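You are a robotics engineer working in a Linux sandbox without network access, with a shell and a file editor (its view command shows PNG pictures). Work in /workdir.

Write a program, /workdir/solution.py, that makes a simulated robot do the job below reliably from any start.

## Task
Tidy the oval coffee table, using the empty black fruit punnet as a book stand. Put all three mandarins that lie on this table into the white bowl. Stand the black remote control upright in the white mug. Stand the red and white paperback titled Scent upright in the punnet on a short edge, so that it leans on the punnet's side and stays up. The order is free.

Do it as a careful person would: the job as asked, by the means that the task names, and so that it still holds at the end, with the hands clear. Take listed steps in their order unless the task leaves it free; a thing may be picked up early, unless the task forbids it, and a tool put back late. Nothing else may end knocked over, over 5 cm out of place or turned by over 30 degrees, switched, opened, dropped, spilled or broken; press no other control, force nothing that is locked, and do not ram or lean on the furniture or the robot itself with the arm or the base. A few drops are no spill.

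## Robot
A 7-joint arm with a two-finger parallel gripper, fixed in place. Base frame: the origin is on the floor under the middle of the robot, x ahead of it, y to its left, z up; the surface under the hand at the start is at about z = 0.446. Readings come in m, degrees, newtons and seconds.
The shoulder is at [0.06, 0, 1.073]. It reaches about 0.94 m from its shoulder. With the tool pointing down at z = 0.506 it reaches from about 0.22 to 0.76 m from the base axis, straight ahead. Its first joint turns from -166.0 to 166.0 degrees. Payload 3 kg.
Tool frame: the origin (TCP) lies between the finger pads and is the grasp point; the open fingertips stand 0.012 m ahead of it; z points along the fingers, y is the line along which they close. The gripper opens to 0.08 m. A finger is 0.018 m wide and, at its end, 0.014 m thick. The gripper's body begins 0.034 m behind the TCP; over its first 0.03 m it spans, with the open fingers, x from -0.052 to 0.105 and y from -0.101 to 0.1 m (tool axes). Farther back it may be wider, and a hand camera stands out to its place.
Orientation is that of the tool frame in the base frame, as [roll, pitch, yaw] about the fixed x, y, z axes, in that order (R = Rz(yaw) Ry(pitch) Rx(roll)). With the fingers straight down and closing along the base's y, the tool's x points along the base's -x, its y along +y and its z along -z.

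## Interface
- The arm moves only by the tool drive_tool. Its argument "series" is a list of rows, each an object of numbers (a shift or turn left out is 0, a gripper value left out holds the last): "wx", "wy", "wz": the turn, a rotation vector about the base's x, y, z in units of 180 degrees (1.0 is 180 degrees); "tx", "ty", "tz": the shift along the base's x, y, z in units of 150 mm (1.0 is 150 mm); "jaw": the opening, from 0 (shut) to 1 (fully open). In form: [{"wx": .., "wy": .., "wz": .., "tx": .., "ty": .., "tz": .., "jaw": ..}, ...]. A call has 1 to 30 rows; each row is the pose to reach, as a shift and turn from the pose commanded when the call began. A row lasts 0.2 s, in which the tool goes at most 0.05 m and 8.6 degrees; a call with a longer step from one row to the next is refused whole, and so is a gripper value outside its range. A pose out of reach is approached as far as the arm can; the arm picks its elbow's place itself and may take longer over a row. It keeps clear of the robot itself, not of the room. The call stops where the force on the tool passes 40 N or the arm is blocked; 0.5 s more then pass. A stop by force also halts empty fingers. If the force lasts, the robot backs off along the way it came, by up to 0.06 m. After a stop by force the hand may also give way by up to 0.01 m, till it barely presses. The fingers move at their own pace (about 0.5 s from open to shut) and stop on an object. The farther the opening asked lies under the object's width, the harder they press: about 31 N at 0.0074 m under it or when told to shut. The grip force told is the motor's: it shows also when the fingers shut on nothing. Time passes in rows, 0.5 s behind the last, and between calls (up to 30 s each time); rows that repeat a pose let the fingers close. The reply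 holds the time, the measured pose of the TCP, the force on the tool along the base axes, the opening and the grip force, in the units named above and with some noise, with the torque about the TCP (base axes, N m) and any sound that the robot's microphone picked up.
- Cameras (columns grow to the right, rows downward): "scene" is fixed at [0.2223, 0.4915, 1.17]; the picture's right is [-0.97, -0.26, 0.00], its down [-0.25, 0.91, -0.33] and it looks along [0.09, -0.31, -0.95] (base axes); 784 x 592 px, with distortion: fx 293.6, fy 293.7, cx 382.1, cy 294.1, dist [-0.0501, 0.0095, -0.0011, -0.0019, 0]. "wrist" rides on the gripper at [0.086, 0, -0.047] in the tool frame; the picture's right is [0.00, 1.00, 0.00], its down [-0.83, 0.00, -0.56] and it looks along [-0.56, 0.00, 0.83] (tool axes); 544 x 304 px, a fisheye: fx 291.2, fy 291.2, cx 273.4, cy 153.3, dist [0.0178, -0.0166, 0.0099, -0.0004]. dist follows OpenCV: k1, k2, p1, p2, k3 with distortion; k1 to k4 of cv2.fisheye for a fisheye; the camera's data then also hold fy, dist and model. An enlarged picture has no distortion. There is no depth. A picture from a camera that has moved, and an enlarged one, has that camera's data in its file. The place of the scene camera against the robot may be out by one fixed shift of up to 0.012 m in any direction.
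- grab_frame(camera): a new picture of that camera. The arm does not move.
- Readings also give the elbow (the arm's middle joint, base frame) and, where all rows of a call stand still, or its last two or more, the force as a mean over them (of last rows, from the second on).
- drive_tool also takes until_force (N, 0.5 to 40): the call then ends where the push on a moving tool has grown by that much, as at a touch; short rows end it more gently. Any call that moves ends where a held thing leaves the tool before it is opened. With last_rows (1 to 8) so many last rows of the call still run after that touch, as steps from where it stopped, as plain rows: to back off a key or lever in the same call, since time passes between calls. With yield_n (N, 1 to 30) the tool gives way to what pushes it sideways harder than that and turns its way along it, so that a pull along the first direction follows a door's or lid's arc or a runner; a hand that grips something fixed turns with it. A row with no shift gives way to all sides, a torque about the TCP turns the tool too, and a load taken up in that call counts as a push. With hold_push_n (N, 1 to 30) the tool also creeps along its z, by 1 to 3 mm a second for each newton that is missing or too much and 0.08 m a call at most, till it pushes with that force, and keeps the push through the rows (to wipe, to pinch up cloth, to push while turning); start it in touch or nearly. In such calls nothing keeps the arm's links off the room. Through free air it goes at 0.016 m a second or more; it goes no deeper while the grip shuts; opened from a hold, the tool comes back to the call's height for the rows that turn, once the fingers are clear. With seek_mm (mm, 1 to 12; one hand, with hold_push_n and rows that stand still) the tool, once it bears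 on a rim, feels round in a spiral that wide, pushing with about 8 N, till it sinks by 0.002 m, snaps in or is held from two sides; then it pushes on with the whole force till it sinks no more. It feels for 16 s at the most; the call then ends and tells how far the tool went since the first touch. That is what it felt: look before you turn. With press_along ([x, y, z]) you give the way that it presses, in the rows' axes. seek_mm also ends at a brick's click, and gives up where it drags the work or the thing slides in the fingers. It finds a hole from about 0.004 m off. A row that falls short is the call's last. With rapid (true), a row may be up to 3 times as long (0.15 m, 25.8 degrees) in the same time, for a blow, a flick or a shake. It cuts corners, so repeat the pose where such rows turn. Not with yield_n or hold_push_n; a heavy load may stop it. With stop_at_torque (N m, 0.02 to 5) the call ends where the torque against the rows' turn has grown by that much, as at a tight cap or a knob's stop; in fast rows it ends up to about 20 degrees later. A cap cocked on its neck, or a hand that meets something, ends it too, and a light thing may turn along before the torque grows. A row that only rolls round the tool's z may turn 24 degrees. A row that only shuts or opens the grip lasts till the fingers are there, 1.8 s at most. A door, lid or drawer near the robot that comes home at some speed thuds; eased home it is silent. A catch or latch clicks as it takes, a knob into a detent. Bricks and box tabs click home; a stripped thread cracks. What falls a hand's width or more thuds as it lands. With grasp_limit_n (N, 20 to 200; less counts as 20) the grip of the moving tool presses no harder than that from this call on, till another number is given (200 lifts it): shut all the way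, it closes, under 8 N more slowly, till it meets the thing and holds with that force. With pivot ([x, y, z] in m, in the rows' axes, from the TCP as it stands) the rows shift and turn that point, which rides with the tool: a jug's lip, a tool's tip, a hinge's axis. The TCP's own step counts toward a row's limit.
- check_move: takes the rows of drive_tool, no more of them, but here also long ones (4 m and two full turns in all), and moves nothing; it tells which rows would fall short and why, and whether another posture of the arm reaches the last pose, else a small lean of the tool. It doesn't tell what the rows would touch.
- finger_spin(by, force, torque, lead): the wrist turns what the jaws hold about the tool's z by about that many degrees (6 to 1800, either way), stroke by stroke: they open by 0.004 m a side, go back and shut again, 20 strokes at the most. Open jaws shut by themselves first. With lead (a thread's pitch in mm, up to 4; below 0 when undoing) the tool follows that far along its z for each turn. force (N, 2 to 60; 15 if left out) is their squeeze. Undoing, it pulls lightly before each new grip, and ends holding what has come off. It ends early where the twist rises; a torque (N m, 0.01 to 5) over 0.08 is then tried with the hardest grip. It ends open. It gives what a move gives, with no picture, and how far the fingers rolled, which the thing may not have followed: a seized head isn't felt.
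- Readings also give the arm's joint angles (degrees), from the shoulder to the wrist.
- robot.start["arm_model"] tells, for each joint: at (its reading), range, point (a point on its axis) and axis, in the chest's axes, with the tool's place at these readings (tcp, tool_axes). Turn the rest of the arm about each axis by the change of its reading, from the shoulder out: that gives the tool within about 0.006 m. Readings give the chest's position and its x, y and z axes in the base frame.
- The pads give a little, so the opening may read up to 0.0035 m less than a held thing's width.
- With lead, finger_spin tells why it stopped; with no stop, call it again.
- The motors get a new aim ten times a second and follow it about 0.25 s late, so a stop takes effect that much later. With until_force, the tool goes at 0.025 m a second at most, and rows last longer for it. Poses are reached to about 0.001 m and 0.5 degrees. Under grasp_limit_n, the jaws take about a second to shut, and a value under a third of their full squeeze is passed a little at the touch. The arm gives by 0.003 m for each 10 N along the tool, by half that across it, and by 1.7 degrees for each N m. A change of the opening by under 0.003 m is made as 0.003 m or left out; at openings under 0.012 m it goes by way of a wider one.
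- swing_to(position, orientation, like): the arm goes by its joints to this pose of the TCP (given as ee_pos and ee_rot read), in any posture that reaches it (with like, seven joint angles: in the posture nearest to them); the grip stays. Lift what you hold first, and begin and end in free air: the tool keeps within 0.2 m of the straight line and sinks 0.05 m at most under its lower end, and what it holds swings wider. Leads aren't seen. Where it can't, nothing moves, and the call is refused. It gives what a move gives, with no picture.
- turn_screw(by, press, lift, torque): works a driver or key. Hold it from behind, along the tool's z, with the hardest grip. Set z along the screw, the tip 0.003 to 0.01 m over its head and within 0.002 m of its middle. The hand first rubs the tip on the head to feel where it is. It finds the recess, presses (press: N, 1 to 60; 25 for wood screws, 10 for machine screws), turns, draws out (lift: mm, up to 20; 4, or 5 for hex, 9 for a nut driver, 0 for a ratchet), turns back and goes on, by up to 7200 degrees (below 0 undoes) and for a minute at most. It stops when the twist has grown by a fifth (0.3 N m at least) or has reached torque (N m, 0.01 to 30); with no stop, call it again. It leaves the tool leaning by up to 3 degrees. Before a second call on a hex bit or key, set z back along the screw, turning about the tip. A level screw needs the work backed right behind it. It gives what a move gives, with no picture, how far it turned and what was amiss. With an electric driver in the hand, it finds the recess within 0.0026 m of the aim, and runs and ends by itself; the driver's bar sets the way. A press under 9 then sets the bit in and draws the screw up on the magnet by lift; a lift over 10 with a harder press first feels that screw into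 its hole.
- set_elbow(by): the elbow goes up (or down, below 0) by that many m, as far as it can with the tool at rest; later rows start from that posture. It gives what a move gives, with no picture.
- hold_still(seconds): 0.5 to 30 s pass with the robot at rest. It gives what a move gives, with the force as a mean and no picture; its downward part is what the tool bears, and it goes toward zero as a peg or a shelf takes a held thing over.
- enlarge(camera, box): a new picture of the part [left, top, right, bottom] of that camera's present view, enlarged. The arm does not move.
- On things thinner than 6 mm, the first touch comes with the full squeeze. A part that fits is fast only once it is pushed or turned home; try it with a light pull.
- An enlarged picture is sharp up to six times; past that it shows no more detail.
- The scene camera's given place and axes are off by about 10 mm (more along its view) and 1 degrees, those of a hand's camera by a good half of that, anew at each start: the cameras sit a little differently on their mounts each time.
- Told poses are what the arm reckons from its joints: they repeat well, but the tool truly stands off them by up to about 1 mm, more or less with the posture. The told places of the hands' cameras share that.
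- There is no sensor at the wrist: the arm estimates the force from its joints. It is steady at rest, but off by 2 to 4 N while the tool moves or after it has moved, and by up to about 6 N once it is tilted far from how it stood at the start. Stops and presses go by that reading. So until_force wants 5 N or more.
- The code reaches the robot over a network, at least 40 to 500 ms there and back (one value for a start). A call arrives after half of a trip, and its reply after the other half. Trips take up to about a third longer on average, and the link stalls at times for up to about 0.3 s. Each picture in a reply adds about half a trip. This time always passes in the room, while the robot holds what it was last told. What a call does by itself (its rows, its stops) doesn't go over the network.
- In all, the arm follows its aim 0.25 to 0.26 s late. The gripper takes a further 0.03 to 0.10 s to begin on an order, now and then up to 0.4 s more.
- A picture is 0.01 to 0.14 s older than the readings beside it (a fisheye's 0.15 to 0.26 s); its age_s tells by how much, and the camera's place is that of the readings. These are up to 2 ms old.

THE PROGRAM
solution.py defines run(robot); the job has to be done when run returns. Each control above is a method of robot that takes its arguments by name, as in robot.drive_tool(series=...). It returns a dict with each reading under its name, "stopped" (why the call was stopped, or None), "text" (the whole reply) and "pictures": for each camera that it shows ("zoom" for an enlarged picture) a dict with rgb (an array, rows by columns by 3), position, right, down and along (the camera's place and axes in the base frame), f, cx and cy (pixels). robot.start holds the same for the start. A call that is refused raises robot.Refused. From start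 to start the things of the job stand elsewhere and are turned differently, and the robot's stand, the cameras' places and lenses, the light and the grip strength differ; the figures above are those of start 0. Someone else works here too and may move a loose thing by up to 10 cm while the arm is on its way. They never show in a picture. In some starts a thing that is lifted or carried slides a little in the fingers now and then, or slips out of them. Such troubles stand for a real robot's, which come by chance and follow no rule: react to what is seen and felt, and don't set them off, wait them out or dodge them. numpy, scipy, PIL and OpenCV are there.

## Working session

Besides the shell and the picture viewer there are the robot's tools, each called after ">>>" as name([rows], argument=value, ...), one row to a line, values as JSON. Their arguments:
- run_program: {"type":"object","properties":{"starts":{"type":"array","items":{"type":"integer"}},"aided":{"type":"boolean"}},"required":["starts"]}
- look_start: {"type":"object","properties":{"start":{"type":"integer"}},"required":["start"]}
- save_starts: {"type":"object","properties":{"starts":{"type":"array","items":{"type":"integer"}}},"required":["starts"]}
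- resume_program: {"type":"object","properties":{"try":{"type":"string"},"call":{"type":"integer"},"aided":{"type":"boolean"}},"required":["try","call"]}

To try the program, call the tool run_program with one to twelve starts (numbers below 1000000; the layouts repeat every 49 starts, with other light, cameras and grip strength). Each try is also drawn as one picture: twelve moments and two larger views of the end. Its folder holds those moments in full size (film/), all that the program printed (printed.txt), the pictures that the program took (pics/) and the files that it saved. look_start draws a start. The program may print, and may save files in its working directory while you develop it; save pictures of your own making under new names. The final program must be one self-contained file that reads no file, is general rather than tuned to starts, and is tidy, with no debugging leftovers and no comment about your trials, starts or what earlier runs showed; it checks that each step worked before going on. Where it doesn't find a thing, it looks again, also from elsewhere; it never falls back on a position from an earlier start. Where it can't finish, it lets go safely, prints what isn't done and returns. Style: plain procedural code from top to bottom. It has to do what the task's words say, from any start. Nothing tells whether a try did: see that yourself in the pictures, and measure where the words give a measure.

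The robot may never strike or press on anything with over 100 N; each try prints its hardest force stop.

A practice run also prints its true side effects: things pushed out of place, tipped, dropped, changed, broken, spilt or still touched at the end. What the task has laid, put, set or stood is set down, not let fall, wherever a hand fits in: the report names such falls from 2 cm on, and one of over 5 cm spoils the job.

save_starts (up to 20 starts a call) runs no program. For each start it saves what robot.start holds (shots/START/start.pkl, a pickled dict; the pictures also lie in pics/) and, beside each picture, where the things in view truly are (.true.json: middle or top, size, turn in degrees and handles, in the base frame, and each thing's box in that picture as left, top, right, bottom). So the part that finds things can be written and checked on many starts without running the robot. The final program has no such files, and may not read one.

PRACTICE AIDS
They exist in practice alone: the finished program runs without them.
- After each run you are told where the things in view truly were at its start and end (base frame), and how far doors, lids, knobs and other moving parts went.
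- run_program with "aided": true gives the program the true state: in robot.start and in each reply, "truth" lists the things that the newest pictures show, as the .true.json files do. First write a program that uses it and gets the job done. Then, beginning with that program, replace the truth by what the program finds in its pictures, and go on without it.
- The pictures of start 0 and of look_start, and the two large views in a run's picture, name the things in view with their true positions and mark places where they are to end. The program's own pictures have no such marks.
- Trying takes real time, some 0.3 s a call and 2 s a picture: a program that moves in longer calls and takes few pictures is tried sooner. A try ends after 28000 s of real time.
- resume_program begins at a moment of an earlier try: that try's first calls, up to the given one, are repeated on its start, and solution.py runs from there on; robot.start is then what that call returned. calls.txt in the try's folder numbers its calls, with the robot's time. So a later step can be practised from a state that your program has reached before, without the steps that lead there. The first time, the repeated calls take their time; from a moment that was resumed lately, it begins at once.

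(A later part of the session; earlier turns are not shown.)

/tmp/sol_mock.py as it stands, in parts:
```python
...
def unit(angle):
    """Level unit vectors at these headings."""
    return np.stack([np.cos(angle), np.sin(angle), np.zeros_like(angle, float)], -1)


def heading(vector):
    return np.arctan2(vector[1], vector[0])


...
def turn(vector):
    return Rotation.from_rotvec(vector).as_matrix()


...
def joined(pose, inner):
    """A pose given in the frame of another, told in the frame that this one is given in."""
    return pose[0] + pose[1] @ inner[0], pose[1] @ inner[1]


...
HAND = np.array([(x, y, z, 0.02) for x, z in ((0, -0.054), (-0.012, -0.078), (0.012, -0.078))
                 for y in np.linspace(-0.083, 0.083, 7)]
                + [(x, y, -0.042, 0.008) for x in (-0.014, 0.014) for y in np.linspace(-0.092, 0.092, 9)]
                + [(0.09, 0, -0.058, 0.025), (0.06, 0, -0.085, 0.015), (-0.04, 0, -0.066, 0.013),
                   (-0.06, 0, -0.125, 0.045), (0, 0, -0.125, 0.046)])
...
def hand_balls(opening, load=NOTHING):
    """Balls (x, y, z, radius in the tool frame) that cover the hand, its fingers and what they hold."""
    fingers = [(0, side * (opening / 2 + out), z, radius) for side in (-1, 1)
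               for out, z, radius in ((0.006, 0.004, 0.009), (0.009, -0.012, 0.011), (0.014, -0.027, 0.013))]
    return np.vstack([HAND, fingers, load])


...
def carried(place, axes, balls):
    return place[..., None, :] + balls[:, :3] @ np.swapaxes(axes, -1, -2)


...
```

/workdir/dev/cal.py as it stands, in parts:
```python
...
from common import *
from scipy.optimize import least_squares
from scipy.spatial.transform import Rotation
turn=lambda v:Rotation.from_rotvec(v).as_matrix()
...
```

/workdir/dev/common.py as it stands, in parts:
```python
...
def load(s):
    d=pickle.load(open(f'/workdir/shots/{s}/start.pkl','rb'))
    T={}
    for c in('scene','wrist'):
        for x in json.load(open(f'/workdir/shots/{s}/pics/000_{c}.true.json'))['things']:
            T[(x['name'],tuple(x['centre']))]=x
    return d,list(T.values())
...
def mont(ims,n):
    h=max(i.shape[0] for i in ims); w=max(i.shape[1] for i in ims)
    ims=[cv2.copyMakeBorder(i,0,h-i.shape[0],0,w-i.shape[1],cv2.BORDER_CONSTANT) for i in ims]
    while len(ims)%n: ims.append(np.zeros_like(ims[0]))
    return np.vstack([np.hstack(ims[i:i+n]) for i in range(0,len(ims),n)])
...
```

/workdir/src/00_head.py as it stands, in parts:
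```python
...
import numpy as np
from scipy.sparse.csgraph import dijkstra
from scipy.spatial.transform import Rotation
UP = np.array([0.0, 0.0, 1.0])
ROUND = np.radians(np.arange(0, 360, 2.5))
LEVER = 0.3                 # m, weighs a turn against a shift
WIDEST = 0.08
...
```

```bash
cd /workdir && cat > dev/dat.py <<'E'
import sys,glob,pickle,time,runpy,os; sys.path.insert(0,'/workdir/dev')
from common import mont
import numpy as np,cv2
np.set_printoptions(precision=3,suppress=True,linewidth=170)
def files(pat=''): return [f for f in sorted(glob.glob('/workdir/data/*.pkl')) if pat in f]
def rd(f):
    L=pickle.load(open(f,'rb'))
    for e in L: e['pic']['rgb']=cv2.imdecode(np.frombuffer(e['pic']['png'],np.uint8),1)[:,:,::-1].copy()
    return L
def save(ims,n,name='a'): cv2.imwrite('/workdir/view/%s.jpg'%name,mont([np.ascontiguousarray(i[:,:,::-1]) if i.ndim==3 else cv2.cvtColor(i,8) for i in ims],n),[1,88])
E
python - <<'E'
exec(open('/workdir/dev/dat.py').read())
ims=[]
for s in ('023_start598','023_start446','023_start164'):
    L=rd(files(s)[0]); ims+=[cv2.resize(e['pic']['rgb'],None,fx=0.7,fy=0.7,interpolation=3) for e in L if e['tag'] in('rough','first')]
save(ims,4)
E
```

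```text
(no output)
```

View /workdir/view/a.jpg

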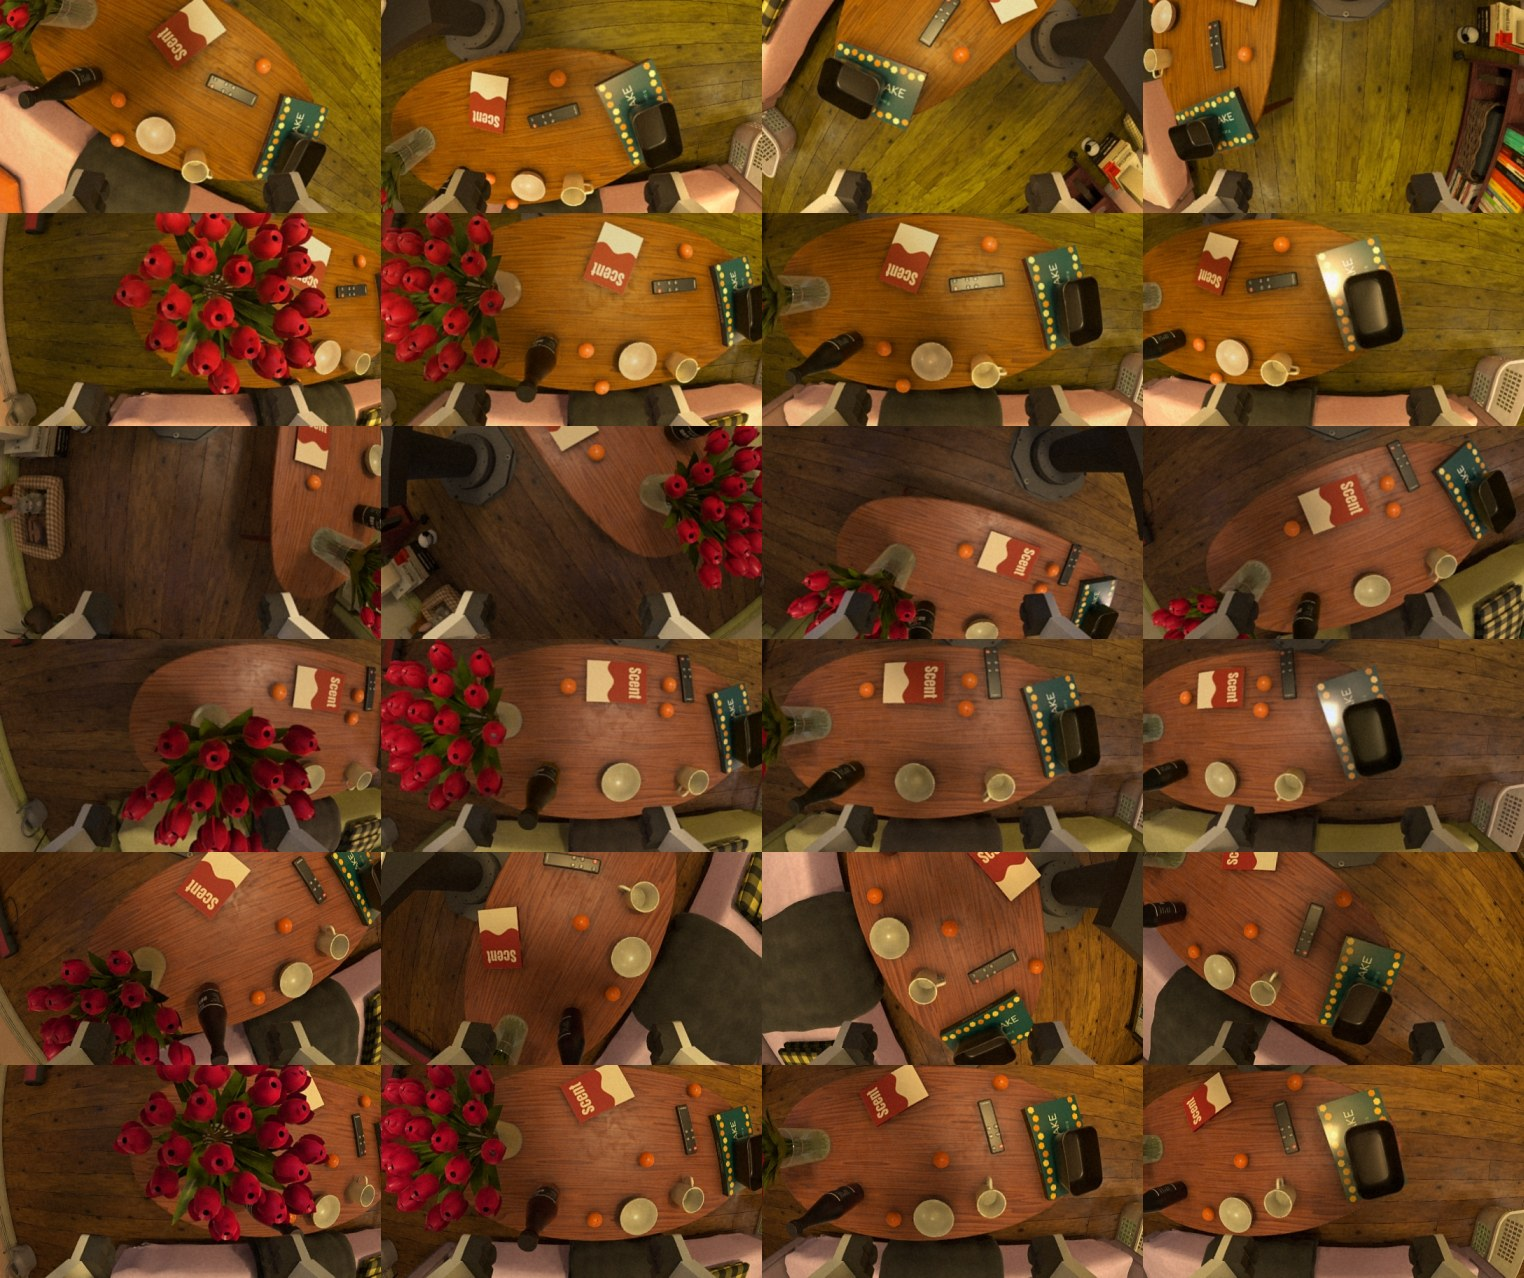

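```bash
cd /workdir && cat > src/40_see.py <<'E'


# ---------------------------------------------------------------- pictures

def make_view(job, picture, balls):
    """A picture without distortion, as log colours and a fourth channel that is 0 where these balls hide the room."""
    place, tool = job["pose"]
    axes = np.array([picture["right"], picture["down"], picture["along"]]).T
    lens = np.array([[picture["f"], 0, picture["cx"]], [0, picture.get("fy", picture["f"]), picture["cy"]], [0, 0, 1]])
    image = np.log(np.asarray(picture["rgb"], np.float32) + 16)
    image = np.dstack([image, np.ones(image.shape[:2], np.float32)])
    if picture.get("model") == "fisheye":
        size = np.array(image.shape[1::-1]) + 240
        bent, lens = lens, np.column_stack([lens[:, :2], (*size / 2, 1)])
        maps = cv2.fisheye.initUndistortRectifyMap(bent, np.array(picture["dist"]), np.eye(3), lens, size.tolist(), cv2.CV_32FC1)
        image = np.dstack([cv2.remap(image[..., :3], *maps, cv2.INTER_CUBIC, borderMode=cv2.BORDER_REPLICATE),
                           cv2.remap(image[..., 3], *maps, cv2.INTER_NEAREST)])
    view = dict(image=image, lens=lens, pose=job["pose"], mount=((picture["position"] - place) @ tool, tool.T @ axes))
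    for ball in balls:
        hide(job, view, carried(place, tool, ball[:3] + BALL * (ball[3] + 0.004)))
    return view


def camera(job, view):
    """The true pose of the view's camera."""
    slip = job["camera slip"]
    return joined(view["pose"], (view["mount"][0] + slip[:3], turn(slip[3:]) @ view["mount"][1]))


def pixels(job, view, points):
    eye, axes = camera(job, view)
    rays = np.float32(points - eye) @ np.float32(axes @ view["lens"].T)
    return rays[..., :2] / np.maximum(rays[..., 2:], 0.002)


def hide(job, view, points):
    outline = cv2.convexHull(np.int32(np.round(pixels(job, view, points))))
    view["image"][..., 3] = cv2.fillConvexPoly(view["image"][..., 3].copy(), outline, 0)


def colours(job, view, points):
    """The view's colours at rows of points, and whether it sees them."""
    found = cv2.remap(view["image"], pixels(job, view, points), None, cv2.INTER_LINEAR)
    return found[..., :3], found[..., 3] > 0.999


def blur(image, width):
    return cv2.GaussianBlur(np.float32(image), (0, 0), width)


def level_grid(middle, yaw, half, step):
    along, across = (np.arange(-size, size, step) for size in half)
    return middle + along[None, :, None] * unit(yaw) + across[:, None, None] * unit(yaw + np.pi / 2)


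def calibrate(job, views):
    """Find how the hand camera truly sits on its mount, from points that several views share."""
    marks = []
    for view in views:
        grey = view["image"][..., :3].mean(2)
        grey = np.uint8(128 + 120 * np.tanh(4 * (grey - blur(grey, 10))))
        finder = cv2.SIFT_create(2500, contrastThreshold=0.02, enable_precise_upscale=True)
        spots, looks = finder.detectAndCompute(grey, cv2.erode(np.uint8(view["image"][..., 3]), np.ones((11, 11))))
        rays = np.array([(*spot.pt, 1) for spot in spots]) @ (view["mount"][1] @ np.linalg.inv(view["lens"])).T
        marks.append((rays / np.linalg.norm(rays, axis=1, keepdims=True), looks))
    pairs = [((i, *marks[i][0][best.queryIdx]), (j, *marks[j][0][best.trainIdx])) for i, j in combinations(range(len(views)), 2)
             for best, second in cv2.BFMatcher().knnMatch(marks[i][1], marks[j][1], k=2) if best.distance < 0.75 * second.distance]
    number, rays = np.int32(pairs)[..., 0].T, np.transpose(pairs, (1, 0, 2))[..., 1:]
    tools = np.array([view["pose"][1] for view in views])[number]
    eyes = np.array([joined(view["pose"], view["mount"])[0] for view in views])[number]

    def misses(slip):
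        """By what angle each pair of rays misses each other, and how far ahead."""
        first, second = np.einsum("...ij,...j->...i", tools, rays @ turn(slip[3:]).T)
        base, normal = np.diff(eyes + tools @ slip[:3], axis=0)[0], np.cross(first, second)
        square = (normal ** 2).sum(1) + 1e-12
        ahead = (np.cross(base, (second, first)) * normal).sum(2) / square
        return (base * normal).sum(1) / np.sqrt(square) / np.hypot(*ahead), ahead.min(0)

    slip = np.zeros(6)
    angle, ahead = misses(slip)
    sound = (np.abs(angle) < 0.03) & (ahead > 0.15) & (ahead < 2)
    for scale in (0.005, 0.001):
        slip = least_squares(lambda slip: np.append(misses(slip)[0][sound], 0.07 * slip), slip, loss="cauchy", f_scale=scale).x
    job["camera slip"] = slip


# ---------------------------------------------------------------- finding the table

def agreement(job, views, grid):
    """How well the views agree on the fine pattern at each point of a grid, and how many pairs of them see it."""
    patterns, count = [], 0
    for view in views:
        colour, seen = colours(job, view, grid)
        seen = cv2.erode(np.uint8(seen), np.ones((7, 7)))
        fine = blur(colour.mean(2), 0.6) - blur(colour.mean(2), 2)
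        patterns.append(fine / np.sqrt(blur(fine ** 2, 3) + 1e-5) * seen)
        count = count + np.float32(seen)
    return np.sum(patterns, 0) ** 2 - np.square(patterns).sum(0), count * (count - 1)


def level_height(job, views, grid, reach, step):
    """The height near the grid's at which the views agree best."""
    shifts = np.arange(-reach, reach + step / 2, step)
    return grid[0, 0, 2] + shifts[np.argmax([agreement(job, views, grid + UP * shift)[0].sum() for shift in shifts])]
E
python - <<'E'
def sub(f,a,b):
    s=open(f).read(); assert s.count(a)==1,(f,a,s.count(a)); open(f,'w').write(s.replace(a,b))
sub('/workdir/src/00_head.py','from scipy.sparse','from scipy.optimize import least_squares\nfrom scipy.sparse')
sub('/workdir/src/00_head.py','LEVER = 0.3 ','BALL = np.array([(np.cos(2.4 * i) * np.sqrt(1 - z * z), np.sin(2.4 * i) * np.sqrt(1 - z * z), z)\n                 for i, z in enumerate(np.linspace(-1, 1, 400))])\nLEVER = 0.3 ')
E
cat > dev/see.py <<'E'
exec(open('/workdir/dev/dat.py').read())
cv2.setNumThreads(1)
for _f in sorted(glob.glob('/workdir/src/*.py')): exec(compile(open(_f).read(),_f,'exec'))
def mk(job,e):
    job['pose']=e['pose']; job['opening']=e['opening']; return make_view(job,e['pic'],hand_balls(e['opening'],e['load'])[len(HAND):])
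def rgb(v): return np.uint8(np.clip((np.exp(v['image'][...,:3])-16)*(0.4+0.8*v['image'][...,3:]),0,255))
E
cat > /tmp/a.py <<'E'
exec(open('/workdir/dev/see.py').read())
ims=[]
for f in files():
    L=rd(f); job={'camera slip':np.zeros(6)}; t=time.time(); V=[mk(job,e) for e in L if e['tag']=='rough']; t1=time.time()
    calibrate(job,V); t2=time.time(); S=np.array([0.06,0,0]); az=heading(L[0]['pose'][0]-S)
    grid=level_grid(S+unit(az)*0.45+UP*0.446,az+np.pi/2,(0.9,0.65),0.004)
    z=level_height(job,V,grid,0.03,0.003); grid[...,2]=z; a,n=agreement(job,V,grid); s4=job['camera slip']*1000; t3=time.time()
    V+=[mk(job,e) for e in L if e['tag']=='first']; calibrate(job,V); tb=L[0]['table']
    z2=level_height(job,V,level_grid(tb['place'],tb['yaw'],(0.5,0.25),0.003),0.015,0.001)
    print(f[-12:],len(V),s4.round(),(job['camera slip']*1000).round(),'%.0f %.0f'%((z-tb['place'][2])*1000,(z2-tb['place'][2])*1000),np.diff([t,t1,t2,t3,time.time()]).round(1))
    ims.append(cv2.resize(np.uint8(np.clip(blur(a,3)/(blur(n,3)+0.5)*300+40*(n>0),0,255)),None,fx=0.55,fy=0.55))
save(ims,6); save([rgb(V[1]),rgb(mk(job,[e for e in L if e['tag']=='mug'][0]))],2,'b')
E
python /tmp/a.py
```

```text
start108.pkl 8 [ 6.  8.  2.  8.  2. -4.] [ 3.  8.  6.  8.  3. -5.] 6 0 [0.1 1.1 1.  4.2]
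start164.pkl 8 [ -0.   4.   1.   4. -12.   9.] [ -1.   4.   2.   4. -12.   9.] 2 1 [0.1 1.  0.9 4.1]
start216.pkl 8 [-1. -0. -2. -7. -1. -2.] [-4.  1.  7. -6. -2. -2.] 14 3 [0.1 1.1 0.9 4.1]
_start24.pkl 8 [ 2.  1. -1.  2.  6. -8.] [ 4.  2. -5.  3.  5. -7.] -3 1 [0.1 1.  0.9 4.1]
start271.pkl 8 [ 1.  1.  0. -4.  7. -0.] [-2.  2.  8. -3.  7.  1.] 10 0 [0.1 1.  0.9 4. ]
_start55.pkl 8 [-1. -4.  0. -5. -8. -9.] [-1. -4. -1. -5. -8. -9.] -5 -1 [0.1 1.  0.9 4.1]
start164.pkl 8 [ -0.   6.  -1.   7. -11.  10.] [ -1.   4.  -1.   5. -10.  10.] 5 5 [0.1 1.  0.9 4.1]
start216.pkl 8 [-1.  1. -4. -6. -0. -2.] [-4.  2.  7. -4. -1. -1.] 14 2 [0.1 1.  0.9 3.9]
_start24.pkl 8 [ 1.  2.  2.  3.  5. -8.] [ 5.  2. -8.  3.  5. -7.] -9 3 [0.1 1.1 0.9 4.2]
start271.pkl 8 [ 1.  2. -1. -4.  7.  0.] [-3.  2. 10. -4.  7.  1.] 10 -2 [0.1 1.1 0.9 4. ]
start319.pkl 8 [  2.   1.   0. -10.  -1. -10.] [  5.   1.  -8.  -9.  -1. -10.] -9 0 [0.1 1.  0.9 3.9]
start371.pkl 8 [-4. -1. -2. -8.  6.  2.] [-4. -2. -1. -8.  6.  1.] 1 0 [0.1 1.1 0.9 3.9]
start429.pkl 8 [ -4.   3.   1.   4. -12.   4.] [ -4.   3.   4.   4. -13.   5.] 2 1 [0.1 1.  0.9 3.9]
start446.pkl 8 [ 0.  5. -0.  5.  6.  2.] [ 1.  5. -2.  5.  6.  3.] -2 -2 [0.1 1.  0.9 3.9]
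start497.pkl 8 [ 0. -1.  6. -2.  0.  5.] [-4. -1. 20. -1. -0.  5.] 14 0 [0.1 1.  0.9 3.9]
start548.pkl 8 [ 6. -2.  3. -3. -6. 10.] [ 7. -2. -3. -3. -4. 11.] -5 1 [0.1 1.  0.9 3.8]
start598.pkl 8 [ -1.   5.  -1.  10. -11.  -1.] [ -3.   6.   4.  10. -11.   0.] 6 1 [0.1 1.  0.9 3.9]
start650.pkl 8 [-0. -1. -0.  5. -6. -6.] [-1. -2.  5.  4. -6. -6.] 4 0 [0.1 1.  0.9 3.9]
```

View /workdir/view/a.jpg

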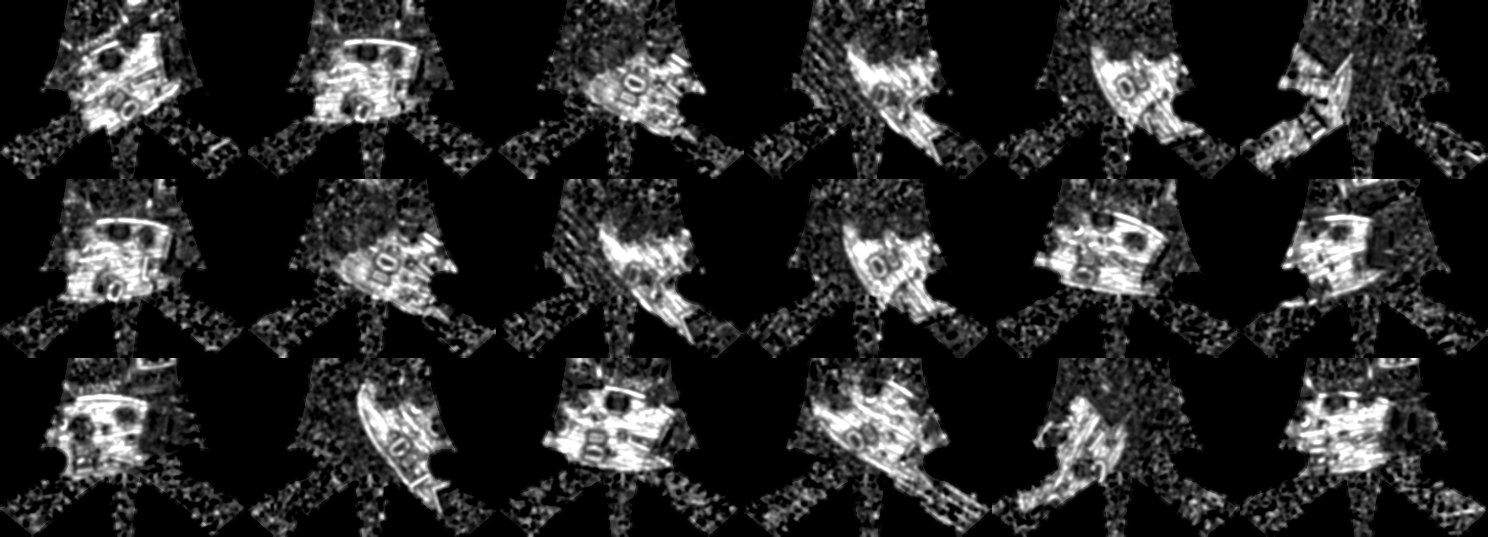

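View /workdir/view/b.jpg

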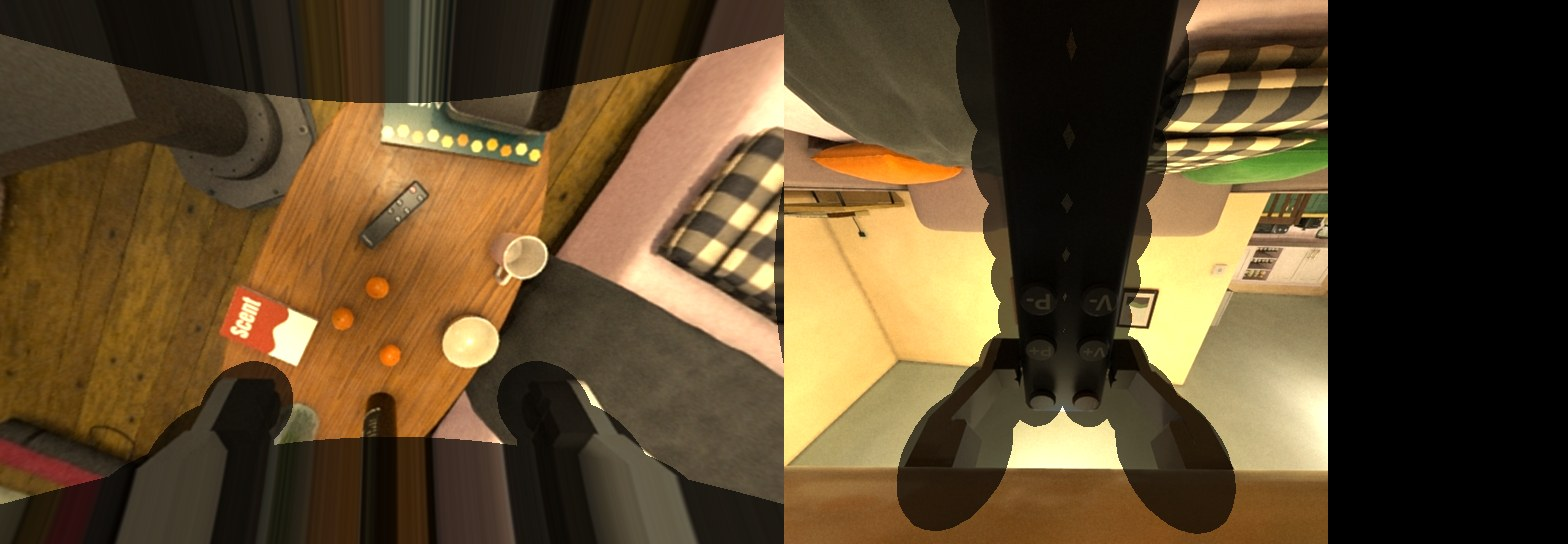

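```bash
cd /workdir && cat > /tmp/a.py <<'E'
exec(open('/workdir/dev/see.py').read())
D={k:[] for k in('punnet','mug','bowl','book','remote','mand')}
for f in files('023')[::2]:
    L=rd(f); job={'camera slip':np.zeros(6)}
    for k in D:
        E=[e for e in L if e['tag'].startswith(k)]; e=E[-1] if k!='bowl' else [e for e in E if len(e['load'])][-1]
        im=rgb(mk(job,e)); im=cv2.resize(im,(250,250),interpolation=3) if im.shape[0]==im.shape[1] else cv2.resize(im[70:-70,60:-60],(250,152),interpolation=3); D[k].append(im)
save([np.vstack([np.hstack(v) for v in D.values()])],1)
E
python /tmp/a.py; cat /tmp/dryall.txt
```

```text
(no output)
```

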